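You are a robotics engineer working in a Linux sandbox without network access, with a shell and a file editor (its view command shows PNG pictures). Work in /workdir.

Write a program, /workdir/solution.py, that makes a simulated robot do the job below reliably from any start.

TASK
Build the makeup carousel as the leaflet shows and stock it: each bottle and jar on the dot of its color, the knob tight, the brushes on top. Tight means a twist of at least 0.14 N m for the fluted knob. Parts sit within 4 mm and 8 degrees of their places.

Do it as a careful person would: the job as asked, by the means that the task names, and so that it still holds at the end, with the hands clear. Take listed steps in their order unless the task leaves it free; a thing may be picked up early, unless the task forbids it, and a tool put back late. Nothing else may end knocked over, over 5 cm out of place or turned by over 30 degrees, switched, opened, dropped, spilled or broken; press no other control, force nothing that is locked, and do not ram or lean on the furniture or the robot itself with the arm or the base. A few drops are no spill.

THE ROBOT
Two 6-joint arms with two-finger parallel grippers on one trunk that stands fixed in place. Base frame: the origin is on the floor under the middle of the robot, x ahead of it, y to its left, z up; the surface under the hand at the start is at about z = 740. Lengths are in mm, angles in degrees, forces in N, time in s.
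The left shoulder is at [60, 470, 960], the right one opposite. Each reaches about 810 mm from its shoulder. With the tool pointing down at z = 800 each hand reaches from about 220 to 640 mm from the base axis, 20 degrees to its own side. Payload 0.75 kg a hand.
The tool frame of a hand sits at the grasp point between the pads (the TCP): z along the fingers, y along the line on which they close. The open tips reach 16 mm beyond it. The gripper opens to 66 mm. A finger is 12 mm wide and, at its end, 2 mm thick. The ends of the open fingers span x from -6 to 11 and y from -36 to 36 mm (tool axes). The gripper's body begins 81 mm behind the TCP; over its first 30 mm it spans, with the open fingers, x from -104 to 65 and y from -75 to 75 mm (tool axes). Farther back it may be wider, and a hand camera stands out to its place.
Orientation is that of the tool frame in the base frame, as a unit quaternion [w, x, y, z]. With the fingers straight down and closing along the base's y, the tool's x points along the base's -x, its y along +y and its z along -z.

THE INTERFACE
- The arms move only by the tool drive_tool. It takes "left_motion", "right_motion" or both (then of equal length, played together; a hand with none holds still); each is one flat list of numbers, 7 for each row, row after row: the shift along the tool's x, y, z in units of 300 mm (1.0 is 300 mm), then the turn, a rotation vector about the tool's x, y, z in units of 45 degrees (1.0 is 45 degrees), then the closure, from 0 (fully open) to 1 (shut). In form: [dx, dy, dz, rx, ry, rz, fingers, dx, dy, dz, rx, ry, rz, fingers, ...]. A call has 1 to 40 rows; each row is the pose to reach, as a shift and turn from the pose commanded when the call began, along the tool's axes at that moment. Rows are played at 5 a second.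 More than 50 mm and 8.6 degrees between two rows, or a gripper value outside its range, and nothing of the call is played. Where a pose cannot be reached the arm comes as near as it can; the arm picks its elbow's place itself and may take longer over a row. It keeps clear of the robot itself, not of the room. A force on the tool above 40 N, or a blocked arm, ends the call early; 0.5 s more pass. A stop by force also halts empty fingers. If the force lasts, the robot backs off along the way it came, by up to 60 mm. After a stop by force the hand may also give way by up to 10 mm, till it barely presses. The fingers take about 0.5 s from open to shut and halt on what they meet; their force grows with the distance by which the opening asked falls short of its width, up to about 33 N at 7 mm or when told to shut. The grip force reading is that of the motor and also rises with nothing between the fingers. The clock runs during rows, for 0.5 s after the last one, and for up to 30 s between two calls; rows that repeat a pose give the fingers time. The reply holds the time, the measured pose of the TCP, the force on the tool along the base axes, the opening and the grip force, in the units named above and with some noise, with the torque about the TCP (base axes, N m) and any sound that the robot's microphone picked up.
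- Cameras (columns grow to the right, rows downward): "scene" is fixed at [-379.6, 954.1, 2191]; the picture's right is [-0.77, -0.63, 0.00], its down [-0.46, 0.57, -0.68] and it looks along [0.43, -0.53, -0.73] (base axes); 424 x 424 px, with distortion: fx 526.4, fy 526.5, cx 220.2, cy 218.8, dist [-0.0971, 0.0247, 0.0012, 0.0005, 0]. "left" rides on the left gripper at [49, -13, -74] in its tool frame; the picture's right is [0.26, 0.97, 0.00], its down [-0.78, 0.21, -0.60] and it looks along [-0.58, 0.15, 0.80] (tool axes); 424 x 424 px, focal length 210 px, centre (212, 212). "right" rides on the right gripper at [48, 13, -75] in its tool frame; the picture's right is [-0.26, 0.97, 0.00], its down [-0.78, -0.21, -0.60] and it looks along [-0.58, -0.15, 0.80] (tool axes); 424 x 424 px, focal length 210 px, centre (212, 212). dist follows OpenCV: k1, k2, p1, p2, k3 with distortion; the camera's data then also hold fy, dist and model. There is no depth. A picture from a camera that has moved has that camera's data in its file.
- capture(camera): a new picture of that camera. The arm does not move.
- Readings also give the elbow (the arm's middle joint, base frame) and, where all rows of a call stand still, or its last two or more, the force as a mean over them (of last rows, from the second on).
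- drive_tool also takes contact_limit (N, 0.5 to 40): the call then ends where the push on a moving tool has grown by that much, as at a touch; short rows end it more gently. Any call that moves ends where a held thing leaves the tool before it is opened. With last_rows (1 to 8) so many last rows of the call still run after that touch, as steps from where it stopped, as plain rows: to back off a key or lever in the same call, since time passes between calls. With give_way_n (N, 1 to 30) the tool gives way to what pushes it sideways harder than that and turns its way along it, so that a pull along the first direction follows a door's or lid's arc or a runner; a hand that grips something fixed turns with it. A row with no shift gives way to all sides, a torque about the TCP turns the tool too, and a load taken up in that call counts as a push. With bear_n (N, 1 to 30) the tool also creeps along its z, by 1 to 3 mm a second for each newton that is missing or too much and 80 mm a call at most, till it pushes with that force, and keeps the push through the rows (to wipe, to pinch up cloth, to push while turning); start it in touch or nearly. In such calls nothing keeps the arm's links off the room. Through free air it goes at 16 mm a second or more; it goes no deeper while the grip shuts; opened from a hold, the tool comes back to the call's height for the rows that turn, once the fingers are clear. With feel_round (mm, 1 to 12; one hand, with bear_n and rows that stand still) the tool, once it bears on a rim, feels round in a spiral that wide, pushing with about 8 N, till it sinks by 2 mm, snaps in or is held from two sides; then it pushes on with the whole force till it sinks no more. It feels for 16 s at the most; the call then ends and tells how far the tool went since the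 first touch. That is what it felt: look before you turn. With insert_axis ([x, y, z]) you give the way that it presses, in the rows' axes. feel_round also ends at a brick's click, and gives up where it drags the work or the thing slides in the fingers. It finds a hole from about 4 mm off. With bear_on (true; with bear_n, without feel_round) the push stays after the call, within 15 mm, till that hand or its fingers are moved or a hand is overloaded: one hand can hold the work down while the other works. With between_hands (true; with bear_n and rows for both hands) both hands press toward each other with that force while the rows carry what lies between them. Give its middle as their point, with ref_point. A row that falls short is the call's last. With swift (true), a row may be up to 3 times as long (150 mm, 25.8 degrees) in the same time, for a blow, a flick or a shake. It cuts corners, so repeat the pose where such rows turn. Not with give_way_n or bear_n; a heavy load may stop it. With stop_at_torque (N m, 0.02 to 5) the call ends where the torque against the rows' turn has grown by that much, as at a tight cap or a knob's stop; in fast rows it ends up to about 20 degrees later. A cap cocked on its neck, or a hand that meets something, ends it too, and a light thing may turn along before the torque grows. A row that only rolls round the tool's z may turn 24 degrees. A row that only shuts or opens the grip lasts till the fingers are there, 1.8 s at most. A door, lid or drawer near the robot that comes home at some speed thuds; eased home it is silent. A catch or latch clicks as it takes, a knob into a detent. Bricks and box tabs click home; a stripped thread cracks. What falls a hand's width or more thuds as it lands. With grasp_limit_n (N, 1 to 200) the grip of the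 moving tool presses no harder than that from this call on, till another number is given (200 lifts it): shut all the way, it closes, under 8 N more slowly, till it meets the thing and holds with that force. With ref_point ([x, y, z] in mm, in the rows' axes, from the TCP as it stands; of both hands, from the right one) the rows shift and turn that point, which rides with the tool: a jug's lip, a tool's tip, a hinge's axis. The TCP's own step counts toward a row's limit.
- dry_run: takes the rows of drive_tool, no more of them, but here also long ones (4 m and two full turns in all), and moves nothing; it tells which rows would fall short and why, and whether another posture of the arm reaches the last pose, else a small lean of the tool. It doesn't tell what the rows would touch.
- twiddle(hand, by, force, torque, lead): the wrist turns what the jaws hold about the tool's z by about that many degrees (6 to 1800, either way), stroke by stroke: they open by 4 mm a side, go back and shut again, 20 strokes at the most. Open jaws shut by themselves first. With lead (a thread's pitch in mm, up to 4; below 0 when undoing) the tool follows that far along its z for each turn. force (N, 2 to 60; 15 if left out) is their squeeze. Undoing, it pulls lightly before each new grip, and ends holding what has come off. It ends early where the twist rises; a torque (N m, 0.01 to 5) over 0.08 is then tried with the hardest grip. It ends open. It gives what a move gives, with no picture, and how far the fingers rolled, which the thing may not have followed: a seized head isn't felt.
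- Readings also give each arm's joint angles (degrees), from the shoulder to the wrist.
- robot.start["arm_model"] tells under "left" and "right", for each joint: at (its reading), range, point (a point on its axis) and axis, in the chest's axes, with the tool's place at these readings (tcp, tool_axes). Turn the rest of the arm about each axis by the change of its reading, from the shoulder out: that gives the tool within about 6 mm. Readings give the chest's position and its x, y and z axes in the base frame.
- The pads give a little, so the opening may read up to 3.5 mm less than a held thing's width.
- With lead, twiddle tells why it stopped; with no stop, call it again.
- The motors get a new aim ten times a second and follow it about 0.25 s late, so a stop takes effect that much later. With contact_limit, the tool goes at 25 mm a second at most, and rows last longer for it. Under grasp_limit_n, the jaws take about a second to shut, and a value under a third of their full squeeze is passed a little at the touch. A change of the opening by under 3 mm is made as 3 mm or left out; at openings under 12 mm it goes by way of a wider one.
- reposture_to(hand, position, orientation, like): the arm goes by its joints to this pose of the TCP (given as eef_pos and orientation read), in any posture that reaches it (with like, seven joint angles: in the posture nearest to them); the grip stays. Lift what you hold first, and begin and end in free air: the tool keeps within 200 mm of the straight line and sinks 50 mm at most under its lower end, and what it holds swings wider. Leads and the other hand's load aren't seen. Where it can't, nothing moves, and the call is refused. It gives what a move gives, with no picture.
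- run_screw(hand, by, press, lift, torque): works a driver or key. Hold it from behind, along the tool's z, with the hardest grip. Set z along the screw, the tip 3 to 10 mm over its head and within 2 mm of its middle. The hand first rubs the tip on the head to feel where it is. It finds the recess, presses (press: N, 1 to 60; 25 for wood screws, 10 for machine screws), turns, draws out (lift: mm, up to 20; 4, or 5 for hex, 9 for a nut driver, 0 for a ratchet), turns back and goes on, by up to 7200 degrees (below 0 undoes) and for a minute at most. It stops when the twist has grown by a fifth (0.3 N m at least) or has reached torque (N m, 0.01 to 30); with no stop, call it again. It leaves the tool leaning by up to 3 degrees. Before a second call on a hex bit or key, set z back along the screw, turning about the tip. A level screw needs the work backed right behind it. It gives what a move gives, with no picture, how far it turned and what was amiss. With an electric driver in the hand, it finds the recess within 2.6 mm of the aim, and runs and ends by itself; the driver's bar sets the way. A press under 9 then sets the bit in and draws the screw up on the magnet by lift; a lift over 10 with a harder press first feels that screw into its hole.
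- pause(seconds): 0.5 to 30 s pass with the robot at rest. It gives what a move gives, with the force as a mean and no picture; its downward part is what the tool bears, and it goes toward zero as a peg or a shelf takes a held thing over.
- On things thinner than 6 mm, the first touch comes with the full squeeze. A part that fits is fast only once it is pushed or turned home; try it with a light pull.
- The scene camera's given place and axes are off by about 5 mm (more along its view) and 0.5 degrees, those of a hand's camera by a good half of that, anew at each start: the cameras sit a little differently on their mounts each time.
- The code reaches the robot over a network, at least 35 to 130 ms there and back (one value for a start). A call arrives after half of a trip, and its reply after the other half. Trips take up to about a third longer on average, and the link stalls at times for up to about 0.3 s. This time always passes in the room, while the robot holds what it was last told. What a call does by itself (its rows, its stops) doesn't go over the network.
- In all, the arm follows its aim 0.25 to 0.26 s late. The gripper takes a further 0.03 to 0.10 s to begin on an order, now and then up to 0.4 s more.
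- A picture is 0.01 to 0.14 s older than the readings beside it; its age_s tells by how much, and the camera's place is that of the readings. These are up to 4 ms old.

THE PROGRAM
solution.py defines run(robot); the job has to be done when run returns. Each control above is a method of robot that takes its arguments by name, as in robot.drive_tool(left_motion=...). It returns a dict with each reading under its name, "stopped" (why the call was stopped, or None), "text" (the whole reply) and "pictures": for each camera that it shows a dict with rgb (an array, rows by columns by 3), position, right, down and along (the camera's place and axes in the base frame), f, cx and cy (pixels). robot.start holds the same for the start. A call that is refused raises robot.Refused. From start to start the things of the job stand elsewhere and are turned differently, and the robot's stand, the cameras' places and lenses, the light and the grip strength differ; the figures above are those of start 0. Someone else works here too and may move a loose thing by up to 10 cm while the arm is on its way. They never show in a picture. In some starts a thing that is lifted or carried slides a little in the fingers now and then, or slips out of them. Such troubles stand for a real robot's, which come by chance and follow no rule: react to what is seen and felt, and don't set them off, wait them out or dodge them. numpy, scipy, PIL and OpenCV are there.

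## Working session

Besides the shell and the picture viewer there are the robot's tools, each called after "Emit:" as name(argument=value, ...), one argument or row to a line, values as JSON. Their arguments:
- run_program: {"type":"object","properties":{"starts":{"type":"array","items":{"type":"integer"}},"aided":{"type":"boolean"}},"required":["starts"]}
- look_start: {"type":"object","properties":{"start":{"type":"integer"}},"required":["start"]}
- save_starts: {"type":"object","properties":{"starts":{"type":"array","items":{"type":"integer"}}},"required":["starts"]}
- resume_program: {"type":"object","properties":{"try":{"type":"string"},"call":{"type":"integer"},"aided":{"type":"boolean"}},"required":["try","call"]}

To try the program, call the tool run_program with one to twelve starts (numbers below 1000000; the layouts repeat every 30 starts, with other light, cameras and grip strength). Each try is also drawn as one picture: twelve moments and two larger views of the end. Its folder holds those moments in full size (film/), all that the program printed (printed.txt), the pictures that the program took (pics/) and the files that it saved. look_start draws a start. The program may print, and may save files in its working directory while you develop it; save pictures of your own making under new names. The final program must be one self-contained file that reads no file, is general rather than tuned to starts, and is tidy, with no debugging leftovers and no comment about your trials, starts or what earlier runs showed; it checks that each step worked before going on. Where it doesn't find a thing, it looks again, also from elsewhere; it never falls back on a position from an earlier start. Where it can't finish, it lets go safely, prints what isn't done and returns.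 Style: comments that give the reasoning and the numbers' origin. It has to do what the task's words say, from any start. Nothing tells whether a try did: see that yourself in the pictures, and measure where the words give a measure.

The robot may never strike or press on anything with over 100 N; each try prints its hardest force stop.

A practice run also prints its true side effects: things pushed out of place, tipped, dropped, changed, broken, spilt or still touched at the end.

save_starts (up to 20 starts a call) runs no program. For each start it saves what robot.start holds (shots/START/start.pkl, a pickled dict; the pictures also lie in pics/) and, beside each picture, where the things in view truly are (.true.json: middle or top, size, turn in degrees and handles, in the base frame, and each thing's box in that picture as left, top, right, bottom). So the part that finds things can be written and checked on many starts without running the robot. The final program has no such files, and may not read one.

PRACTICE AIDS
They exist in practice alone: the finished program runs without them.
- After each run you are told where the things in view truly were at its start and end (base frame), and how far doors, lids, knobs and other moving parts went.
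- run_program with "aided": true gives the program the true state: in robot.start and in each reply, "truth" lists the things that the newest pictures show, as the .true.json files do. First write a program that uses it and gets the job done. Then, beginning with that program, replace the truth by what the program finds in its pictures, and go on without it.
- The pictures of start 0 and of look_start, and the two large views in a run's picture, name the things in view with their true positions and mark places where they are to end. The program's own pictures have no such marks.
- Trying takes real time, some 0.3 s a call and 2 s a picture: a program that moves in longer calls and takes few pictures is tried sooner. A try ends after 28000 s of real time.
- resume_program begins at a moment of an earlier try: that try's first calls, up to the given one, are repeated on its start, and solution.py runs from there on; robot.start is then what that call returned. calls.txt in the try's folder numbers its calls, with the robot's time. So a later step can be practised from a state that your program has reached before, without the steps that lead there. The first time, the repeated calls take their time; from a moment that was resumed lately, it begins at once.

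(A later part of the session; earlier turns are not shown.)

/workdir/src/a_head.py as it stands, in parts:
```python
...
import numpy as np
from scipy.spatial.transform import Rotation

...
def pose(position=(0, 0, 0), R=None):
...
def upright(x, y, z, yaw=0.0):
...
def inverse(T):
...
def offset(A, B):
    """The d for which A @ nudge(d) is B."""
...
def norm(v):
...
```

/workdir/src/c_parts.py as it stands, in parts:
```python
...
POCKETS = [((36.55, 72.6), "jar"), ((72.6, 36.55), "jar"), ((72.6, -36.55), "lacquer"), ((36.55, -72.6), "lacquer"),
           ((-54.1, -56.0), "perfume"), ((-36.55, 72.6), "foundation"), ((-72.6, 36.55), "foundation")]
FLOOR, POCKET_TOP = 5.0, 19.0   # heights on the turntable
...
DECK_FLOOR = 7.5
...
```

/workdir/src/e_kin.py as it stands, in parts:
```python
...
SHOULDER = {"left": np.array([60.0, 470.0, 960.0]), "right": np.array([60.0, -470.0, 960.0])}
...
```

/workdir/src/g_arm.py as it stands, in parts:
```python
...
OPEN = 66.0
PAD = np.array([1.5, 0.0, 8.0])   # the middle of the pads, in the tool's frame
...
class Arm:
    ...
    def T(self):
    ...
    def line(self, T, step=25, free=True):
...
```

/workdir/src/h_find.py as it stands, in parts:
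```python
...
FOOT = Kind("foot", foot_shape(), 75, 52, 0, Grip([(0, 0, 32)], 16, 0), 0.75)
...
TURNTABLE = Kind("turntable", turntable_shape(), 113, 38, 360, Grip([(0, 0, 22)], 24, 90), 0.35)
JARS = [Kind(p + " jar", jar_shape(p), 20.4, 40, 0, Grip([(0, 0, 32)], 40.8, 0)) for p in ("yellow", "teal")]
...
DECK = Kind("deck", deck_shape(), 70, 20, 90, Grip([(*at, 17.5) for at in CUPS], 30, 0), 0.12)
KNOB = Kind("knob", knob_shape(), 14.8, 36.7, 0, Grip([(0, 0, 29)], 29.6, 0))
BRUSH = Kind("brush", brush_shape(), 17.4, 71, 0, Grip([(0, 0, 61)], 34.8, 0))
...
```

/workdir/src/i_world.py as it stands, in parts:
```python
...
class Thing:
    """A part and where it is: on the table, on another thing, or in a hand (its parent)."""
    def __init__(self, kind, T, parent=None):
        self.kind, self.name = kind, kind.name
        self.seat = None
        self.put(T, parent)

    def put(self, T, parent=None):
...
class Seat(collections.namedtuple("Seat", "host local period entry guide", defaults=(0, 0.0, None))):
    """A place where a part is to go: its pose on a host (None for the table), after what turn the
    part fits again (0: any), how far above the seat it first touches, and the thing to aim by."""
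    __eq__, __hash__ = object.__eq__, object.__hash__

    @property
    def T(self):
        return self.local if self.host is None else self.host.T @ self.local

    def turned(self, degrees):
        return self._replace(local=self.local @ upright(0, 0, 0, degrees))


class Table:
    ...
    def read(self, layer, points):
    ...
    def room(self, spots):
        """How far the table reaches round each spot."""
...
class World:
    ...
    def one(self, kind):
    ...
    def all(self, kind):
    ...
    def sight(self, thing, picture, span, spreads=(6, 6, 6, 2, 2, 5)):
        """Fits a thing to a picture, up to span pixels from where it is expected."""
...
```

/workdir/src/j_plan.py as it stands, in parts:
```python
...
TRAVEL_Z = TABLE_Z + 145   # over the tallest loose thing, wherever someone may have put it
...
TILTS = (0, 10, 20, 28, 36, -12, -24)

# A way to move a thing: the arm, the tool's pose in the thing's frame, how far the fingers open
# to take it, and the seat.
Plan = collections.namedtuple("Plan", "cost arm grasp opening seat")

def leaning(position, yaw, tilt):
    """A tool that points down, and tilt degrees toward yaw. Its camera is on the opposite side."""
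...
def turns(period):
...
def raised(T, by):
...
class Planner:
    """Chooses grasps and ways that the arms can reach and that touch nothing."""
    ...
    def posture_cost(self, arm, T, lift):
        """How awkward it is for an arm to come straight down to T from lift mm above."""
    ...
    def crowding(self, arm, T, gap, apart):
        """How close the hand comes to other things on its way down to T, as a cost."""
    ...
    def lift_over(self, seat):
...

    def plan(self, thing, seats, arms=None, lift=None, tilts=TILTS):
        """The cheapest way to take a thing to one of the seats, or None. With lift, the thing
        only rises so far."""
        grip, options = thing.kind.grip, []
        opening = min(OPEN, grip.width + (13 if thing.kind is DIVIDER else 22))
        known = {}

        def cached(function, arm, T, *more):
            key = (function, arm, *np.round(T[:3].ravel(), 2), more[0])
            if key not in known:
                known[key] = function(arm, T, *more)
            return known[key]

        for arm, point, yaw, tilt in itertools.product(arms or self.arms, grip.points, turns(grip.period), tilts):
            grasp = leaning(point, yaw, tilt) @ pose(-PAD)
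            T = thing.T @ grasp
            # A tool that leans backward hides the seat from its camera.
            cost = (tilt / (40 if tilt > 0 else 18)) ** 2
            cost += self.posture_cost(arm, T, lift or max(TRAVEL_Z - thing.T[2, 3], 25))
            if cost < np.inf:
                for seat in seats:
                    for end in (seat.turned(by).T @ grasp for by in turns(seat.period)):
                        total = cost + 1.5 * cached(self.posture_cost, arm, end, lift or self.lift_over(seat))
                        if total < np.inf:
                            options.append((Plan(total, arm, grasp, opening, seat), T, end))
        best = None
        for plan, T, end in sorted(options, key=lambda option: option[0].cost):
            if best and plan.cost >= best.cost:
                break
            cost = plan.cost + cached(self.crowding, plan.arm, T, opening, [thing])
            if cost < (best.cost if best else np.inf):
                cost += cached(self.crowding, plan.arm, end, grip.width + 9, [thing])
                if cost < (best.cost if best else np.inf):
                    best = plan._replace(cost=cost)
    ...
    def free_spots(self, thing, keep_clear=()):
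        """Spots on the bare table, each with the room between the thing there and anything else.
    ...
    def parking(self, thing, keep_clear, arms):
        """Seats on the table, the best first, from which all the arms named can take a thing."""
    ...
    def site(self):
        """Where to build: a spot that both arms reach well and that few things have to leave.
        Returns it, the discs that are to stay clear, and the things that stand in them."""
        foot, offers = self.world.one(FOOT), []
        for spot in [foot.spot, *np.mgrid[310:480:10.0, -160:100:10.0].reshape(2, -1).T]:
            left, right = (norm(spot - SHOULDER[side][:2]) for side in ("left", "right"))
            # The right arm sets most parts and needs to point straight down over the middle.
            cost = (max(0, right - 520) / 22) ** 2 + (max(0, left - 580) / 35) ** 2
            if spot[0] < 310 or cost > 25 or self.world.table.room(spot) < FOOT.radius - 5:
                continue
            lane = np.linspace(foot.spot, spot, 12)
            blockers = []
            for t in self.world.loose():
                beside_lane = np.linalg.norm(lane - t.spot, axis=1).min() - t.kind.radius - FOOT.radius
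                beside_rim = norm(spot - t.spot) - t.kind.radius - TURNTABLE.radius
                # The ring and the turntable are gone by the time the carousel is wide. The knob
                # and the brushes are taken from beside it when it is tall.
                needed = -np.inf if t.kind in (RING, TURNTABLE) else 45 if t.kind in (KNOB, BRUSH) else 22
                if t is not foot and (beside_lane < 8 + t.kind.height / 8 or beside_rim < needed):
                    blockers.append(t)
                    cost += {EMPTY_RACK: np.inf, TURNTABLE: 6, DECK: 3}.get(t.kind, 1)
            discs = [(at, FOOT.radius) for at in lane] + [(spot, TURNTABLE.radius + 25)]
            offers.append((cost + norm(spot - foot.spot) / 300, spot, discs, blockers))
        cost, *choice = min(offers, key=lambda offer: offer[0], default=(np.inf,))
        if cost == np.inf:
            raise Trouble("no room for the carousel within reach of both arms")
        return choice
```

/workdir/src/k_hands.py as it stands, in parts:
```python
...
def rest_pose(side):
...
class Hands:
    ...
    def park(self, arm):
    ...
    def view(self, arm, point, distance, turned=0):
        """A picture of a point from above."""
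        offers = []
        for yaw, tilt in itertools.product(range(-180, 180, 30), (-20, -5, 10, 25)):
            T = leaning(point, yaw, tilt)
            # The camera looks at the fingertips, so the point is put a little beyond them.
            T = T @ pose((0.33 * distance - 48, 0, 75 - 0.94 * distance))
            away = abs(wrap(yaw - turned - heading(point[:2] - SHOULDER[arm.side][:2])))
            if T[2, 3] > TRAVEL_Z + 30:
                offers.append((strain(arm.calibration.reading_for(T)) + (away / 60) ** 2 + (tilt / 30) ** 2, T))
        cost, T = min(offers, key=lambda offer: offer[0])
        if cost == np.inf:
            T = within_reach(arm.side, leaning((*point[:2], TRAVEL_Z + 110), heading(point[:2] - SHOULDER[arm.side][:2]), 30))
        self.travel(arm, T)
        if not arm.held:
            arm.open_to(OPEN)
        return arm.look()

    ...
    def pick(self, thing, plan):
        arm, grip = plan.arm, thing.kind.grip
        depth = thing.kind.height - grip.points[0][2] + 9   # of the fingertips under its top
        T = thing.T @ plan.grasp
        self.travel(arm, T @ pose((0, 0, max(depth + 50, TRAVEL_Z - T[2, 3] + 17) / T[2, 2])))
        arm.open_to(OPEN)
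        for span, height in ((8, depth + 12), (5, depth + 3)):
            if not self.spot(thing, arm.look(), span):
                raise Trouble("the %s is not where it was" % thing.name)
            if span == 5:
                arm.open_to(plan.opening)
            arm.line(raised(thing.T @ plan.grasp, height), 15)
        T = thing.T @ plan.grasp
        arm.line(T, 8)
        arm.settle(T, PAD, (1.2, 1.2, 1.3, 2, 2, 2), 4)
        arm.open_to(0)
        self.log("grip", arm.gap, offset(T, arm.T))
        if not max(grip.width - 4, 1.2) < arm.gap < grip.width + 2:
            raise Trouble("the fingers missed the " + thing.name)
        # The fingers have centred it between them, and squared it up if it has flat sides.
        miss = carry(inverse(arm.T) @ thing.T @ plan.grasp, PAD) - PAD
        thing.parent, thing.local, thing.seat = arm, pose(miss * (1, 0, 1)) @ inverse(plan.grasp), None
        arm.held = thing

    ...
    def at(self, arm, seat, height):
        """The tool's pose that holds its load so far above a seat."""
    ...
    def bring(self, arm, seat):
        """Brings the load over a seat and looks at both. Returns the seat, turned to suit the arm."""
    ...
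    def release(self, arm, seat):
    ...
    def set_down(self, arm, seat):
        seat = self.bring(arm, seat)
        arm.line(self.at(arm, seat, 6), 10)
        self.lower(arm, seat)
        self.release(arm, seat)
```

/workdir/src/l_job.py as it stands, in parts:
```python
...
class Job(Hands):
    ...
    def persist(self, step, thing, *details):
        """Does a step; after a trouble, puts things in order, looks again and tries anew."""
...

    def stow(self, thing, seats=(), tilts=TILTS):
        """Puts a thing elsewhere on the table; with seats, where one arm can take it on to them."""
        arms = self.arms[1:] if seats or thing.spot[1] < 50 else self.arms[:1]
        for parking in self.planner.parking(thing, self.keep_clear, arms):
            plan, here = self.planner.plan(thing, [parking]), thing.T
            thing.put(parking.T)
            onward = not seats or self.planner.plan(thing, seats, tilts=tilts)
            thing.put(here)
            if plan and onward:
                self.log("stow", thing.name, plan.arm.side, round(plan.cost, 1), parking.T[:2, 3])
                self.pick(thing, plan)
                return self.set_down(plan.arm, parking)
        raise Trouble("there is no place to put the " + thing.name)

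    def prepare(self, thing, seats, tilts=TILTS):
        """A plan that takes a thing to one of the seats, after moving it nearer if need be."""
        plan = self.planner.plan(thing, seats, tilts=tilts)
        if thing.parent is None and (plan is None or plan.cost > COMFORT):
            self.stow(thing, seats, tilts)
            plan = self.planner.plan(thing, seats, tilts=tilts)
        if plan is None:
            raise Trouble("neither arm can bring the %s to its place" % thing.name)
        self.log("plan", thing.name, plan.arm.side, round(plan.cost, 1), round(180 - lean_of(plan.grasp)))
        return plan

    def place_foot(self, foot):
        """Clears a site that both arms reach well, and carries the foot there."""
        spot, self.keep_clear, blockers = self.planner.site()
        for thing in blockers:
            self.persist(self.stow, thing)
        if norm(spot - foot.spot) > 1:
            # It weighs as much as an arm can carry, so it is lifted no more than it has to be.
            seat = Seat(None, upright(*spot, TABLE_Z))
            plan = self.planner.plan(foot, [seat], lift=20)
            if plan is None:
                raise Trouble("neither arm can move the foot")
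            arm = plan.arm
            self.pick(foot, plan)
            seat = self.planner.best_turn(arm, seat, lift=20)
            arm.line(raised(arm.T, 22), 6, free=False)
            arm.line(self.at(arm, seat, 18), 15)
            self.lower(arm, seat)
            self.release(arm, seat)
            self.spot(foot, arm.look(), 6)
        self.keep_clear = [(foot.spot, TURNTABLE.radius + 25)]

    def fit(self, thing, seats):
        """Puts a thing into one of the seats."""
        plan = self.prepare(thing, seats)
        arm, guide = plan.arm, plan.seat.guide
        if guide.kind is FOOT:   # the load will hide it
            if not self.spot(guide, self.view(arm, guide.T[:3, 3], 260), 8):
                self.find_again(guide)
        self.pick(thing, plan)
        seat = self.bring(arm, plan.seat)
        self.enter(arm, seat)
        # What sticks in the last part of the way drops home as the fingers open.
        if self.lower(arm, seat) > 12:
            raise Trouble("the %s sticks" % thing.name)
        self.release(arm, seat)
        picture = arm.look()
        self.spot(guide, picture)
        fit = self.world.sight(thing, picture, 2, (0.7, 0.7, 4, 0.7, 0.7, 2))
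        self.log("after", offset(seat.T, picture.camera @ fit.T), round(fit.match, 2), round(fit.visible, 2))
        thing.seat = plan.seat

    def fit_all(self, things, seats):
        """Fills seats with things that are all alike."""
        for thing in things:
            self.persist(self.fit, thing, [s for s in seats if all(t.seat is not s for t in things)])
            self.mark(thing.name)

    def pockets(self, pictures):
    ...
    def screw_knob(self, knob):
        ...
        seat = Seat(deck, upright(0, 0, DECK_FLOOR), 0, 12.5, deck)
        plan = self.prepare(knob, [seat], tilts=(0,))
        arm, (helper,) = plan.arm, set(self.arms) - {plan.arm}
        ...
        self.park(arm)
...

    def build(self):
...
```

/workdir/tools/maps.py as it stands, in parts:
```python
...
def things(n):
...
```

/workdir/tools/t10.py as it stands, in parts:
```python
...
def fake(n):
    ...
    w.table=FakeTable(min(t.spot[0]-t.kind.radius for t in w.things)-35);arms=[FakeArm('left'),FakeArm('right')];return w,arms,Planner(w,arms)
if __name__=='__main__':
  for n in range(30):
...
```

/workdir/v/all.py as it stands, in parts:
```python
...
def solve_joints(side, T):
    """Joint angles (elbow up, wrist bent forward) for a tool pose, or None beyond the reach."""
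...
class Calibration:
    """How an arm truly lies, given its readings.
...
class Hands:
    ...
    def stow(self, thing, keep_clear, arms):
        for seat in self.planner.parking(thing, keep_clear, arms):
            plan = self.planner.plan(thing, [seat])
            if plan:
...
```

Emit:
run_program(
  starts=[7,3],
  aided=true,
)

```text
start 7: the program crashed; ended at 229 s after 107 calls; force stops 0; side effects: none; picture: runs/023_start7/film.png
truly, at the start (base frame, mm): carousel foot middle [425.0, 47.0, 766.0], turned -71.0 degrees; glide ring middle [399.0, -121.0, 746.0], turned -58.0 degrees; big turntable middle [465.0, 392.0, 759.0], turned -164.0 degrees; nail lacquer middle [244.0, -393.0, 777.0], turned 179.0 degrees; nail lacquer middle [373.0, -419.0, 777.0], turned 89.0 degrees; balm jar middle [278.0, -216.0, 760.0], turned -48.0 degrees; balm jar middle [277.0, -53.0, 760.0], turned -126.0 degrees; foundation bottle middle [467.0, -453.0, 781.0], turned -69.0 degrees; foundation bottle middle [572.0, 151.0, 781.0], turned -144.0 degrees; perfume bottle middle [398.0, -243.0, 779.0], turned 176.0 degrees; grooved column middle [254.0, 163.0, 801.0], turned 26.0 degrees; divider middle [468.0, -303.0, 794.0], turned -3.0 degrees; divider middle [467.0, -331.0, 794.0], turned 177.0 degrees; divider middle [465.0, -359.0, 794.0], turned -3.0 degrees; divider middle [464.0, -387.0, 794.0], turned 177.0 degrees; top deck middle [569.0, -159.0, 750.0], turned -7.0 degrees
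truly, at the end (base frame, mm): carousel foot middle [329.0, -31.0, 766.0], turned -69.0 degrees; glide ring middle [399.0, -121.0, 746.0], turned -58.0 degrees; big turntable middle [465.0, 392.0, 759.0], turned -164.0 degrees; nail lacquer middle [244.0, -393.0, 777.0], turned 179.0 degrees; nail lacquer middle [373.0, -419.0, 777.0], turned 89.0 degrees; balm jar middle [278.0, -216.0, 760.0], turned -48.0 degrees; balm jar middle [343.0, -517.0, 760.0], turned -28.0 degrees; foundation bottle middle [467.0, -453.0, 781.0], turned -69.0 degrees; foundation bottle middle [572.0, 151.0, 781.0], turned -144.0 degrees; perfume bottle middle [398.0, -243.0, 779.0], turned 176.0 degrees; divider middle [468.0, -303.0, 794.0], turned -3.0 degrees; divider middle [467.0, -331.0, 794.0], turned 177.0 degrees; divider middle [465.0, -359.0, 794.0], turned -3.0 degrees; divider middle [464.0, -387.0, 794.0], turned 177.0 degrees; top deck middle [569.0, -159.0, 750.0], turned -7.0 degrees; kabuki brush middle [491.0, 199.0, 775.0], turned 169.0 degrees
 -0.59 -0.27 -0.56  0.09 -0.47  0.41  0.69 -0.82  0.95  0.18 -0.99 -0.19  0.41 -0.44  0.28 -0.1  -0.36  0.41 -0.12 -1.  ]
49 order (0, 1)
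49 order (2, 3)
49 order (4,)
49 order (5, 6)
49 stow yellow jar right 0.1 [ 340. -520.]
52 spot yellow jar [-0.32  1.07 -0.    0.03] 0.89 0.67
54 spot yellow jar [ 0.2  -0.15 -0.02 -0.  ] 0.93 0.65
59 grip 39.7 [ 0.5  -0.53 -0.48  0.12 -0.24 -0.03]
63 held [ 0.28  0.13 -0.1   0.26 -0.51 -0.43] 0.94 0.5
65 lowered -2 [ 1.13 -3.    1.13 -0.72 -0.2  -0.43] [-3.0, 0.8, 11.7]
67 stow brush left 0.0 [490. 200.]
72 spot brush [-0.06 -0.6  -0.01 -0.  ] 0.96 0.42
74 spot brush [-0.09  0.27 -0.04  0.  ] 0.84 0.46
81 grip 33.2 [-0.51 -0.39  1.1  -0.23 -0.02  0.06]
84 held [-0.2  -0.25 -0.05  0.51  0.11 -0.03] 0.88 0.42
86 lowered -2 [ 1.62 -1.85  0.2  -0.2  -0.23  0.26] [-7.6, 5.3, 2.1]
92 spot foot [ 0.54 -0.16 -0.15 -0.01] 0.92 0.92
94 spot foot [0.2  0.17 0.08 0.  ] 0.84 0.57
98 grip 15.4 [ 0.48  1.    1.77 -0.32  0.04 -0.32]
101 lowered 3 [ 0.13 -2.55  4.54 -0.59 -0.21 -0.18] [-1.4, 1.0, -3.1]
102 lowered -2 [ 0.39 -2.41  1.73 -0.46 -0.25 -0.26] [-5.6, 11.9, -2.0]
104 lowered -3 [-0.   -1.75 -0.11 -0.45 -0.46 -0.01] [-4.8, 9.8, 0.2]
107 spot foot [ 0.22  0.44 -0.08  0.  ] 0.86 0.54
MARK foot1 107 169
107 plan glide ring right 1.4 0
MARK end1 107 169
Traceback (most recent call last):
  File "solution.py", line 1979, in run
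    try: h.build()
         ~~~~~~~^^
  File "solution.py", line 1907, in build
    self.fit_all(every(RING), [Seat(foot, upright(0, 0, 14), 0, 37, foot)])
    ~~~~~~~~~~~~^^^^^^^^^^^^^^^^^^^^^^^^^^^^^^^^^^^^^^^^^^^^^^^^^^^^^^^^^^^
  File "solution.py", line 1859, in fit_all
    self.persist(self.fit, thing, [s for s in seats if all(t.seat is not s for t in things)])
    ~~~~~~~~~~~~^^^^^^^^^^^^^^^^^^^^^^^^^^^^^^^^^^^^^^^^^^^^^^^^^^^^^^^^^^^^^^^^^^^^^^^^^^^^^
  File "solution.py", line 1770, in persist
    return step(thing, *details)
  File "solution.py", line 1841, in fit
    if not self.spot(guide, self.view(arm, guide.T[:3, 3], 260), 8):
                            ~~~~~~~~~^^^^^^^^^^^^^^^^^^^^^^^^^^
  File "solution.py", line 1602, in view
    cost, T = min(offers, key=lambda offer: offer[0])
              ~~~^^^^^^^^^^^^^^^^^^^^^^^^^^^^^^^^^^^^
ValueError: min() iterable argument is empty

start 3: the program crashed; ended at 280 s after 128 calls; force stops 0; side effects: none; picture: runs/023_start3/film.png
truly, at the start (base frame, mm): carousel foot middle [396.0, 32.0, 766.0], turned -87.0 degrees; glide ring middle [212.0, -146.0, 746.0], turned -68.0 degrees; big turntable middle [439.0, 253.0, 759.0], turned -1.0 degrees; nail lacquer middle [423.0, -485.0, 777.0], turned 162.0 degrees; nail lacquer middle [385.0, -288.0, 777.0], turned -174.0 degrees; balm jar middle [352.0, -118.0, 760.0], turned 167.0 degrees; balm jar middle [247.0, -40.0, 760.0], turned 152.0 degrees; foundation bottle middle [428.0, -92.0, 781.0], turned 103.0 degrees; foundation bottle middle [388.0, -197.0, 781.0], turned -57.0 degrees; perfume bottle middle [516.0, -491.0, 779.0], turned 14.0 degrees; grooved column middle [209.0, 247.0, 801.0], turned -108.0 degrees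; divider middle [582.0, -317.0, 794.0], turned -32.0 degrees; divider middle [567.0, -340.0, 794.0], turned 148.0 degrees; divider middle [552.0, -364.0, 794.0], turned -32.0 degrees; divider middle [537.0, -388.0, 794.0], turned 148.0 degrees; top deck middle [565.0, -159.0, 750.0], turned 67.0 degrees
truly, at the end (base frame, mm): carousel foot middle [345.0, -43.0, 766.0], turned 168.0 degrees; glide ring middle [212.0, -146.0, 746.0], turned -68.0 degrees; big turntable middle [439.0, 253.0, 759.0], turned -1.0 degrees; nail lacquer middle [423.0, -485.0, 777.0], turned 162.0 degrees; nail lacquer middle [385.0, -288.0, 777.0], turned -174.0 degrees; balm jar middle [327.0, -428.0, 760.0], turned -68.0 degrees; balm jar middle [281.0, -324.0, 760.0], turned 166.0 degrees; foundation bottle middle [342.0, -547.0, 781.0], turned 147.0 degrees; foundation bottle middle [388.0, -197.0, 781.0], turned -57.0 degrees; perfume bottle middle [516.0, -491.0, 779.0], turned 14.0 degrees; grooved column middle [209.0, 247.0, 801.0], turned -108.0 degrees; divider middle [582.0, -317.0, 794.0], turned -32.0 degrees; divider middle [567.0, -340.0, 794.0], turned 148.0 degrees; divider middle [552.0, -364.0, 794.0], turned -32.0 degrees; divider middle [537.0, -388.0, 794.0], turned 148.0 degrees; top deck middle [565.0, -159.0, 750.0], turned 67.0 degrees
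0.09 -0.22  0.13] 0.68 0.49
61 slid? [ 0.26  0.39 -2.61 -0.07 -0.97 -0.34] 0.86 0.48
63 lowered -2 [ 1.11 -0.28  1.18  0.06 -0.24  0.09] [-0.2, -4.2, 17.4]
65 stow teal jar right 0.1 [ 325. -430.]
70 spot teal jar [-0.45  0.27  0.04 -0.02] 0.88 0.67
72 spot teal jar [0.37 0.19 0.12 0.01] 0.83 0.67
76 grip 39.4 [ 0.26 -0.13  1.31  0.01  0.04 -0.05]
80 held [-0.47  0.34 -0.26 -0.21 -0.15  0.34] 0.73 0.48
82 lowered -2 [ 0.62 -1.79 -0.88 -0.4   0.   -0.46] [-1.6, 0.2, 10.3]
84 stow tan foundation right 0.0 [ 340. -550.]
88 spot tan foundation [-0.18 -0.96  0.01 -0.75] 0.9 0.77
90 spot tan foundation [-0.01  0.15  0.01  0.33] 0.86 0.74
97 grip 17.8 [ 0.59 -0.99 -0.46  0.32  0.17 -0.23]
103 held [-0.96  0.1   0.09 -0.24  0.2  -3.25] 0.8 0.51
105 lowered -2 [ 1.74 -0.1  -1.53  0.03 -0.49 -0.04] [-6.4, 1.9, 5.9]
112 spot foot [-0.02  0.19 -0.09 -0.  ] 0.93 0.91
114 spot foot [ 0.22  0.45 -0.12  0.  ] 0.78 0.6
118 grip 15.5 [ 0.74  0.15  0.37  0.05 -0.2   0.04]
122 lowered 4 [ 0.18  2.14  6.01  0.43 -0.3   0.37] [1.7, 0.7, -1.6]
123 lowered -2 [ 2.99  3.4   2.63  0.69 -0.54  0.34] [-1.3, 3.2, -2.1]
125 lowered -3 [ 0.85  2.    0.43  0.5  -0.14 -0.11] [-9.3, 13.4, -1.2]
128 spot foot [ 0.18  0.02  0.1  -0.  ] 0.82 0.57
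MARK foot1 128 216
128 plan glide ring right 1.9 10
MARK end1 128 217
Traceback (most recent call last):
  File "solution.py", line 1979, in run
    try: h.build()
         ~~~~~~~^^
  File "solution.py", line 1907, in build
    self.fit_all(every(RING), [Seat(foot, upright(0, 0, 14), 0, 37, foot)])
    ~~~~~~~~~~~~^^^^^^^^^^^^^^^^^^^^^^^^^^^^^^^^^^^^^^^^^^^^^^^^^^^^^^^^^^^
  File "solution.py", line 1859, in fit_all
    self.persist(self.fit, thing, [s for s in seats if all(t.seat is not s for t in things)])
    ~~~~~~~~~~~~^^^^^^^^^^^^^^^^^^^^^^^^^^^^^^^^^^^^^^^^^^^^^^^^^^^^^^^^^^^^^^^^^^^^^^^^^^^^^
  File "solution.py", line 1770, in persist
    return step(thing, *details)
  File "solution.py", line 1841, in fit
    if not self.spot(guide, self.view(arm, guide.T[:3, 3], 260), 8):
                            ~~~~~~~~~^^^^^^^^^^^^^^^^^^^^^^^^^^
  File "solution.py", line 1602, in view
    cost, T = min(offers, key=lambda offer: offer[0])
              ~~~^^^^^^^^^^^^^^^^^^^^^^^^^^^^^^^^^^^^
ValueError: min() iterable argument is empty
```

```bash
cd /workdir && python3 - <<'E'
def edit(p,*pairs):
    s=open(p).read()
    for a,b in pairs:
        assert a in s,(p,a)
        s=s.replace(a,b)
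    open(p,'w').write(s)
edit('src/k_hands.py',('''            if T[2, 3] > TRAVEL_Z + 30:
                offers.append(''','''            T = raised(T, max(0, TRAVEL_Z + 20 - T[2, 3]))
            offers.append('''))
E
cat > tools/dry.py <<'E'
"""whole job, planning only, on the true layouts"""
from t10 import *
import traceback
class Robot:
    Refused=KeyError
class DryArm(Arm):
    def __init__(s,side):
        s.side=side;s.calibration=Calibration(side);s.held=None;s.gap=66;s.q=solve_joints(side,rest_pose(side));s.closure=0;s.aim=s.q;s.bias=np.zeros(6)
        s.reply=collections.defaultdict(int);s.width=0
    def track(s,readings,free=True):
        for q in readings:
            assert np.isfinite(q).all()
            if q[2]<8 or q[1]>69 or abs(q[5])>173 or q[4]>124 or q[4]<8 or abs(q[3])>130: s.job.warn.add('limit %s %s'%(s.job.now,q.round()//10*10))
        if np.abs(np.diff([s.q]+list(readings),axis=0)).max()>25: s.job.warn.add('jump '+s.job.now)
        s.q=readings[-1];s.job.rows+=len(readings)
    def open_to(s,gap): s.closure=1-min(gap,OPEN)/OPEN;s.gap=gap if gap else s.width-1
    def look(s): return None
    def take_aim(s): pass
class Dry(Job):
    def __init__(s,n):
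        s.world,_,_=fake(n);s.arms=[DryArm('left'),DryArm('right')];s.planner=Planner(s.world,s.arms);s.keep_clear=[];s.out=[];s.warn=set();s.rows=0;s.now=''
        for a in s.arms: a.job=s
        w=s.world;rs=np.random.RandomState(n)
        for k in [KNOB]+[BRUSH]*(4-len(w.all(BRUSH))):
            t=Thing(k,upright(400,0,740));sp,room=s.planner.free_spots(t);ok=(sp[:,0]<600)&(np.abs(sp[:,1])<520)&(sp[:,1]>0 if k is BRUSH else True)
            t.put(upright(*sp[ok][rs.randint(ok.sum())],740));w.things.append(t)
    def survey(s): return []
    def mark(s,k): pass
    def log(s,*a):
        if a[0] in('plan','stow'): s.out.append('%s%s:%s%.0f'%('>'*(a[0]=='stow'),a[1].split()[-1][:3],a[2][0],a[3]))
    def spot(s,*a): return True
    def see_held(s,*a): return 0
    def pick(s,thing,plan): s.now=thing.name;plan.arm.width=thing.kind.grip.width;super().pick(thing,plan)
    def lower(s,arm,seat): arm.line(s.at(arm,seat,0));return 0
    def recover(s,thing): raise
    def check_seated(s,*a): pass
    def knob_test(s,arm,helper,seat): s.lower(arm,seat);s.release(arm,seat);s.park(arm)
if __name__=='__main__':
    for n in map(int,sys.argv[1:]):
        t0=time.time();j=Dry(n);err=''
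        try: j.build()
        except Trouble as e: err='TROUBLE %s %s'%(j.now,e)
        except Exception: err=traceback.format_exc()[-600:]
        print(n,*j.out,j.rows,round(time.time()-t0),sorted(j.warn)[:3] or '',err,flush=True)
E
python3 - <<'E'
p='/workdir/src/l_job.py';s=open(p).read()
a='''        self.release(arm, seat)
        picture = arm.look()
        self.spot(guide, picture)
        fit = self.world.sight(thing, picture, 2, (0.7, 0.7, 4, 0.7, 0.7, 2))
        self.log("after", offset(seat.T, picture.camera @ fit.T), round(fit.match, 2), round(fit.visible, 2))
        thing.seat = plan.seat
'''
b='''        self.release(arm, seat)
        self.check_seated(arm, thing, seat)
        thing.seat = plan.seat

    def check_seated(self, arm, thing, seat):
        picture = arm.look()
        self.spot(seat.guide, picture)
        fit = self.world.sight(thing, picture, 2, (0.7, 0.7, 4, 0.7, 0.7, 2))
        self.log("after", offset(seat.T, picture.camera @ fit.T), round(fit.match, 2), round(fit.visible, 2))
'''
assert a in s;open(p,'w').write(s.replace(a,b))
E
cd tools && (export OMP_NUM_THREADS=1 OPENBLAS_NUM_THREADS=1; timeout 560 python3 dry.py 7 0 1 2 > /tmp/d1 & timeout 560 python3 dry.py 3 4 5 6 > /tmp/d2; wait; cat /tmp/d1 /tmp/d2)
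```

```text
neither arm can bring the divider to its place; trying again
7 >jar:r0 rin:r1 tur:l0 jar:r0 jar:r0 lac:r0 lac:r0 per:r0 fou:r0 fou:l0 col:l0 div:r2 div:r2 div:r2 1755 5  TROUBLE divider neither arm can bring the divider to its place
neither arm can bring the divider to its place; trying again
0 >col:r0 >jar:r0 rin:r1 tur:l0 jar:r0 jar:r0 lac:r0 lac:r0 per:r0 fou:r0 fou:r0 col:r0 div:r2 div:r2 div:r2 1747 5  TROUBLE divider neither arm can bring the divider to its place
1 >jar:r0 >lac:r0 >bru:r0 rin:l2 tur:l0 jar:r0 jar:l0 lac:r0 lac:r0 per:r0 fou:r0 fou:r0 col:l0 div:r2 div:r2 div:r2 div:r2 dec:r0 2119 7  TROUBLE deck there is no place to put the knob
neither arm can bring the divider to its place; trying again
2 >rin:l0 >lac:r0 >fou:r0 rin:l2 tur:l0 jar:r0 jar:r1 lac:r0 lac:r0 per:r0 fou:r0 fou:r0 col:l0 div:r2 div:r2 div:r2 1775 5  TROUBLE divider neither arm can bring the divider to its place
3 >jar:r0 >jar:r0 rin:r2 tur:l0 jar:r0 jar:r0 lac:r0 lac:r0 per:r0 fou:r0 fou:r0 col:l0 div:r2 div:r2 div:r2 div:r2 dec:r0 kno:l0 bru:l0 bru:l0 bru:l1 bru:l0 2847 10  
4 >jar:l0 rin:r1 tur:l0 jar:r0 jar:l0 lac:r0 lac:r0 per:r0 fou:r0 col:l0 div:r2 div:r2 div:r2 div:r1 dec:r0 kno:r0 bru:l0 bru:l0 bru:l0 bru:l1 2366 9  
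5 >jar:r0 >lac:r0 >lac:r0 rin:l2 tur:l1 jar:r0 jar:r0 lac:r0 lac:r0 per:r0 fou:r0 fou:r1 col:l0 div:r2 div:r2 div:r2 div:r2 dec:r0 2168 8  TROUBLE deck there is no place to put the knob
neither arm can bring the divider to its place; trying again
6 >jar:r0 >lac:r0 >fou:r0 rin:r1 tur:l1 jar:r0 jar:r0 lac:r0 lac:r0 per:r0 fou:r0 fou:r0 col:r0 div:r2 div:r2 div:r2 1725 5  TROUBLE divider neither arm can bring the divider to its place
```

```bash
cd /workdir && python3 - <<'E'
def edit(p,*pairs):
    s=open(p).read()
    for a,b in pairs:
        assert a in s,(p,a)
        s=s.replace(a,b)
    open(p,'w').write(s)
edit('src/l_job.py',('''        for thing in things:
            self.persist(self.fit, thing, [s for s in seats if all(t.seat is not s for t in things)])
            self.mark(thing.name)
''','''        things, seats = list(things), list(seats)
        while things:
            plans = [[self.planner.plan(thing, [seat]) for seat in seats] for thing in things]
            costs = np.array([[plan.cost if plan else 100 for plan in row] for row in plans])
            # Of the best pairing, the hardest pair goes first, while there is the most room.
            i, j = max(zip(*linear_sum_assignment(costs)), key=lambda pair: costs[pair] % 100)
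            thing = things.pop(i)
            self.persist(self.fit, thing, seats.pop(j))
            self.mark(thing.name)
'''),
('''    def fit(self, thing, seats):
        """Puts a thing into one of the seats."""
        plan = self.prepare(thing, seats)
        arm, guide = plan.arm, plan.seat.guide
''','''    def fit(self, thing, seat):
        plan = self.prepare(thing, seat)
        arm, guide = plan.arm, seat.guide
'''),
("        thing.seat = plan.seat\n",""),
("self.bring(arm, plan.seat)","self.bring(arm, seat)"),
('''def stow(self, thing, seats=(), tilts=TILTS):
        """Puts a thing elsewhere on the table; with seats, where one arm can take it on to them."""
        arms = self.arms[1:] if seats or''','''def stow(self, thing, seat=None, tilts=TILTS):
        """Puts a thing elsewhere on the table; with a seat, where an arm can take it on to that."""
        arms = self.arms[1:] if seat or'''),
("not seats or self.planner.plan(thing, seats, tilts=tilts)","not seat or self.planner.plan(thing, seat, tilts=tilts)"),
('''def prepare(self, thing, seats, tilts=TILTS):
        """A plan that takes a thing to one of the seats,''','''def prepare(self, thing, seat, tilts=TILTS):
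        """A plan that takes a thing to a seat,'''),
("plan(thing, seats, tilts=tilts)","plan(thing, seat, tilts=tilts)"),("self.stow(thing, seats, tilts)","self.stow(thing, seat, tilts)"),
("plan(thing, [parking])","plan(thing, parking)"),("plan(thing, [seat])","plan(thing, seat)"),("plan(foot, [seat], lift","plan(foot, seat, lift"),("prepare(knob, [seat],","prepare(knob, seat,"))
edit('src/a_head.py',("from scipy.spatial","from scipy.optimize import linear_sum_assignment\nfrom scipy.spatial"))
edit('src/j_plan.py',('''def plan(self, thing, seats, arms=None, lift=None, tilts=TILTS):
        """The cheapest way to take a thing to one of the seats, or None. With lift, the thing
        only rises so far."""''','''def plan(self, thing, seat, lift=None, tilts=TILTS):
        """The cheapest way to take a thing to a seat, or None. With lift, it only rises so far."""'''),
("product(arms or self.arms,","product(self.arms,"),
('''                for seat in seats:
                    for end in (seat.turned(by).T @ grasp for by in turns(seat.period)):
                        total = cost + 1.5 * cached(self.posture_cost, arm, end, lift or self.lift_over(seat))
                        if total < np.inf:
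                            options.append((Plan(total, arm, grasp, opening, seat), T, end))
''','''                for end in (seat.turned(by).T @ grasp for by in turns(seat.period)):
                    total = cost + 1.5 * cached(self.posture_cost, arm, end, lift or self.lift_over(seat))
                    if total < np.inf:
                        options.append((Plan(total, arm, grasp, opening), T, end))
'''),
('''the tool's pose in the thing's frame, how far the fingers open
# to take it, and the seat.
Plan = collections.namedtuple("Plan", "cost arm grasp opening seat")''','''the tool's pose in the thing's frame, and how far the fingers
# open to take it.
Plan = collections.namedtuple("Plan", "cost arm grasp opening")'''),
("if spot[0] < 310 or cost > 25 or","if spot[0] < 310 or right > 545 or cost > 25 or"))
edit('src/i_world.py',("        self.seat = None\n",""),("    __eq__, __hash__ = object.__eq__, object.__hash__\n",""))
edit('src/k_hands.py',("thing.parent, thing.local, thing.seat = arm, pose(miss * (1, 0, 1)) @ inverse(plan.grasp), None","thing.parent, thing.local = arm, pose(miss * (1, 0, 1)) @ inverse(plan.grasp)"))
edit('tools/dry.py',("print(n,*j.out","f=j.world.one(FOOT).spot;print(n,[round(norm(f-SHOULDER[s][:2])) for s in SHOULDER],*j.out"))
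E
cd tools && (export OMP_NUM_THREADS=1 OPENBLAS_NUM_THREADS=1; timeout 560 python3 dry.py $(seq 0 14) > /tmp/d1 & timeout 560 python3 dry.py $(seq 15 29) > /tmp/d2; wait; cat /tmp/d1 /tmp/d2 | sed -E 's/ [a-z]{3}:[lr][01]\b//g')
```

```text
0 [582, 513] >col:r0 >jar:r0 div:r2 div:r2 div:r2 1942 10  TROUBLE deck there is no place to put the knob
1 [583, 533] >jar:r0 >lac:r0 >bru:r0 rin:l2 div:r2 div:r2 2132 10  TROUBLE deck there is no place to put the knob
2 [573, 522] >rin:l0 >lac:r0 >fou:r0 rin:l2 div:r2 div:r2 div:r2 2540 14  
3 [524, 541] >jar:r0 >jar:r0 rin:r2 div:r2 div:r2 2796 16  
4 [581, 494] >jar:l0 div:r2 div:r2 2381 14  
5 [602, 536] >jar:r0 >lac:r0 >lac:r0 rin:l2 div:r2 div:r2 2047 11  TROUBLE deck there is no place to put the knob
6 [587, 519] >jar:r0 >lac:r0 >fou:r0 div:r2 div:r2 1882 11  TROUBLE deck there is no place to put the knob
7 [568, 516] >jar:r0 div:r2 div:r2 kno:l2 2570 17  
8 [583, 533] >rin:r0 >lac:r0 >lac:r1 >bru:l0 >bru:l0 rin:r2 div:r2 div:r2 >kno:r0 2967 18  
9 [555, 520] >rin:r0 >jar:r0 >bru:r0 div:r2 div:r2 div:r2 2641 17  
10 [573, 522] >rin:r0 >jar:l0 >lac:r0 rin:r2 div:r2 div:r2 2233 11  TROUBLE deck there is no place to put the knob
11 [532, 532] >rin:r0 rin:r2 div:r2 div:r2 bru:l2 2545 15  
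12 [550, 515] >rin:r0 >col:r0 >lac:r0 div:r2 div:r2 2052 10  TROUBLE deck there is no place to put the knob
13 [586, 499] >rin:r0 >jar:r0 >fou:l0 rin:r2 jar:l2 div:r2 div:r2 div:r2 bru:l2 2785 16  
14 [555, 520] >lac:r0 >fou:r0 >kno:l0 jar:l3 div:r2 div:r2 div:r2 2759 16  
15 [524, 541] >col:l0 >per:l0 >bru:l0 rin:r2 div:r2 div:r2 div:r2 >kno:r1 2860 16  
16 [559, 506] >rin:r0 >jar:l0 >fou:l0 >bru:l0 >bru:l0 div:r2 div:r2 div:r2 2958 17  
17 [555, 520] >dec:r0 >lac:r0 >fou:r0 rin:l2 div:r2 div:r2 div:r2 2612 17  
18 [568, 516] >jar:r0 >kno:r0 div:r2 div:r2 2584 15  
19 [555, 520] >rin:r0 >jar:l0 >bru:r0 div:r2 div:r2 div:r2 2895 16  
20 [555, 520] >rin:r0 >fou:r0 >fou:r0 >bru:r0 rin:r2 jar:l2 div:r2 div:r2 div:r2 2891 16  
21 [551, 533] >rin:l0 >per:r0 >lac:r0 >bru:l0 >bru:r0 >bru:l0 rin:l2 div:r2 div:r2 3120 18  
22 [573, 522] >rin:r0 >jar:l0 >lac:r0 >bru:r0 jar:l2 div:r2 div:r2 2273 11  TROUBLE deck there is no place to put the knob
23 [582, 513] >rin:r0 >lac:r0 >fou:r0 div:r2 div:r2 div:r2 2039 12  TROUBLE deck there is no place to put the knob
24 [597, 530] >dec:r0 per:r2 fou:l2 div:r2 div:r2 >kno:r1 2597 18  
25 [573, 522] >lac:r0 >lac:r0 >fou:r0 >fou:r0 rin:r2 div:r2 div:r2 div:r2 2715 18  
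there is no place to put the teal jar; trying again
26 [605, 522] >rin:r0 >per:r0 >lac:r0 rin:r2 914 6  TROUBLE yellow jar there is no place to put the teal jar
27 [550, 515] >rin:r0 >per:l0 >jar:r0 >kno:r1 rin:r2 div:r2 div:r2 div:r2 2970 17  
28 [555, 520] >rin:r0 >jar:r0 >fou:r0 >bru:l0 rin:r2 div:r2 div:r2 div:r2 2841 17  
29 [573, 522] >col:r0 >lac:l0 jar:r2 div:r2 div:r2 div:r2 2013 11  TROUBLE deck there is no place to put the knob
```

```bash
cd /workdir/tools && cat > t9.py <<'E'
from dry import *
for n,kind in ((0,KNOB),(26,JARS[1])):
    j=Dry(n)
    try: j.build()
    except Trouble as e: print(e)
    w=j.world;t=w.one(kind);print(t.spot,w.one(FOOT).spot)
    seat=Seat(w.one(DECK),upright(0,0,DECK_FLOOR),0,12.5) if kind is KNOB else Seat(w.one(TURNTABLE),upright(*POCKETS[1][0],FLOOR),0,14)
    print(seat.T[:3,3])
    for p in j.planner.parking(t,j.keep_clear,j.arms[1:])[:3]:
        a=j.planner.plan(t,p);here=t.T;t.put(p.T);b=j.planner.plan(t,seat,tilts=(0,) if kind is KNOB else TILTS);t.put(here);print(p.T[:2,3],a and a.cost,b and b.cost)
    for arm in j.arms:
      for tilt in (0,10,20,28,36):
        T=[seat.turned(by).T@leaning(kind.grip.points[0],0,tilt)@pose(-PAD) for by in range(0,360,15)]
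        c=[(j.planner.posture_cost(arm,x,j.planner.lift_over(seat)),x) for x in T];c=[(a,j.planner.crowding(arm,x,kind.grip.width+9,[t])) for a,x in c if a<np.inf]
        print(arm.side,tilt,len(c),np.round(sorted(c,key=sum)[:2],1).tolist())
E
python3 t9.py
```

```text
there is no place to put the knob
[580. 350.] [340. -40.]
[340.  -40.  880.5]
[ 520. -175.] None 0.03684723165704175
[ 490. -205.] None 0.0010730360558078907
[ 535. -220.] None 0.0018458533667472486
left 0 0 []
left 10 10 [[0.2, 0.1], [0.4, 0.0]]
left 20 10 [[0.0, 0.0], [0.0, 0.0]]
left 28 11 [[0.0, 0.0], [0.0, 0.0]]
left 36 12 [[0.0, 0.0], [0.0, 0.0]]
right 0 22 [[0.0, 0.0], [0.0, 0.0]]
right 10 21 [[0.0, 0.0], [0.0, 0.0]]
right 20 20 [[0.0, 0.0], [0.0, 0.0]]
right 28 17 [[0.0, 0.0], [0.0, 0.0]]
right 36 16 [[0.0, 0.0], [0.0, 0.0]]
there is no place to put the teal jar; trying again
there is no place to put the teal jar
[646. -16.] [370. -50.]
[450.9  -42.18 771.  ]
[ 340. -355.] None 0.4646189724788599
[ 325. -400.] None 0.48241316497721654
[ 325. -445.] None 0.4808091567167257
left 0 0 []
left 10 0 []
left 20 3 [[0.7, 0.3], [0.9, 0.3]]
left 28 7 [[0.0, 0.4], [0.0, 0.4]]
left 36 7 [[0.0, 0.4], [0.2, 0.4]]
right 0 0 []
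right 10 12 [[0.1, 0.3], [0.2, 0.3]]
right 20 12 [[0.0, 0.3], [0.0, 0.3]]
right 28 12 [[0.0, 0.4], [0.0, 0.4]]
right 36 10 [[0.0, 0.4], [0.0, 0.4]]
```

```bash
cd /workdir/tools && cat maps.py | head -20; cat > t9.py <<'E'
from lib import *
import maps
R=[]
for n in range(30):
    for t in maps.things(n):
        c=np.array(t['centre'][:2]);d=[norm(c-SHOULDER[s][:2]) for s in SHOULDER];R.append((round(min(d)),n,t['name'],c.tolist(),round(t['yaw'])))
R.sort(reverse=True)
for r in R[:22]: print(r)
for r in R[-5:]: print(r)
print([ (r[0],r[1],r[4]) for r in R if r[2]=='divider'][:12])
E
python3 t9.py
```

```text
import json,cv2,numpy as np,sys
def things(n):
    out={}
    for c in('left','right','scene'):
        for t in json.load(open(f'/workdir/shots/{n}/pics/000_{c}.true.json'))['things']: out[(t['name'],*t['centre'])]=t
    return list(out.values())
if __name__=='__main__':
  ims=[]
  for n in range(30):
    s=.29;im=np.full((int(760*s),int(1340*s),3),255,'u1')
    P=lambda x,y:(int((670-y)*s),int((760-x)*s))
    for sy in(470,-470): cv2.circle(im,P(60,sy),int(590*s),(200,200,200),1)
    for t in things(n):
        x,y,_=t['centre'];col={'carousel foot':(0,160,220),'big turntable':(90,90,90),'top deck':(200,100,255),'divider':(200,100,255),'glide ring':(0,0,0),'grooved column':(255,0,0)}.get(t['name'],(0,120,0))
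        if t['name']=='divider':
            a=np.radians(t['yaw']);cv2.line(im,P(x-44*np.cos(a),y-44*np.sin(a)),P(x+44*np.cos(a),y+44*np.sin(a)),col,2)
        else: cv2.circle(im,P(x,y),int(t['size'][0]/2*s),col,-1 if t['size'][0]<60 else 2)
    cv2.putText(im,str(n),(3,14),0,.5,(0,0,255));cv2.rectangle(im,(0,0),im.shape[1::-1],(0,0,0));ims.append(im)
  cv2.imwrite('/workdir/v/a.png',np.vstack([np.hstack(ims[i:i+5]) for i in range(0,30,5)]))
(741, 26, 'balm jar', [646.0, -16.0], -109)
(725, 16, 'top deck', [629.0, -20.0], -130)
(722, 9, 'top deck', [636.0, -34.0], -4)
(718, 22, 'top deck', [679.0, -107.0], 179)
(703, 14, 'balm jar', [642.0, 75.0], 108)
(700, 28, 'top deck', [680.0, -145.0], 122)
(695, 20, 'balm jar', [657.0, 114.0], 160)
(687, 2, 'top deck', [674.0, -161.0], 72)
(686, 29, 'balm jar', [601.0, -49.0], -44)
(683, 13, 'balm jar', [633.0, 98.0], -68)
(670, 21, 'top deck', [581.0, -48.0], -143)
(670, 8, 'top deck', [670.0, -194.0], -103)
(661, 5, 'top deck', [590.0, -75.0], 177)
(659, 2, 'carousel foot', [576.0, 60.0], -15)
(656, 8, 'carousel foot', [607.0, 108.0], 81)
(655, 10, 'top deck', [620.0, -131.0], 174)
(653, 8, 'nail lacquer', [550.0, -39.0], -48)
(650, 19, 'top deck', [605.0, -116.0], 86)
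(649, 4, 'top deck', [659.0, -221.0], -66)
(648, 27, 'top deck', [585.0, -90.0], 106)
(647, 22, 'nail lacquer', [560.0, -59.0], -50)
(641, 18, 'top deck', [622.0, -162.0], 52)
(209, 1, 'foundation bottle', [205.0, -319.0], -30)
(204, 0, 'foundation bottle', [244.0, -381.0], -79)
(199, 7, 'nail lacquer', [244.0, -393.0], 179)
(198, 17, 'balm jar', [203.0, -333.0], -45)
(179, 24, 'perfume bottle', [223.0, -396.0], 104)
[(605, 19, -19), (594, 8, 4), (590, 8, -176), (590, 4, -164), (589, 19, 161), (587, 8, 4), (585, 8, -176), (584, 4, 16), (578, 4, -164), (575, 4, 16), (574, 15, -18), (573, 19, -19)]
```

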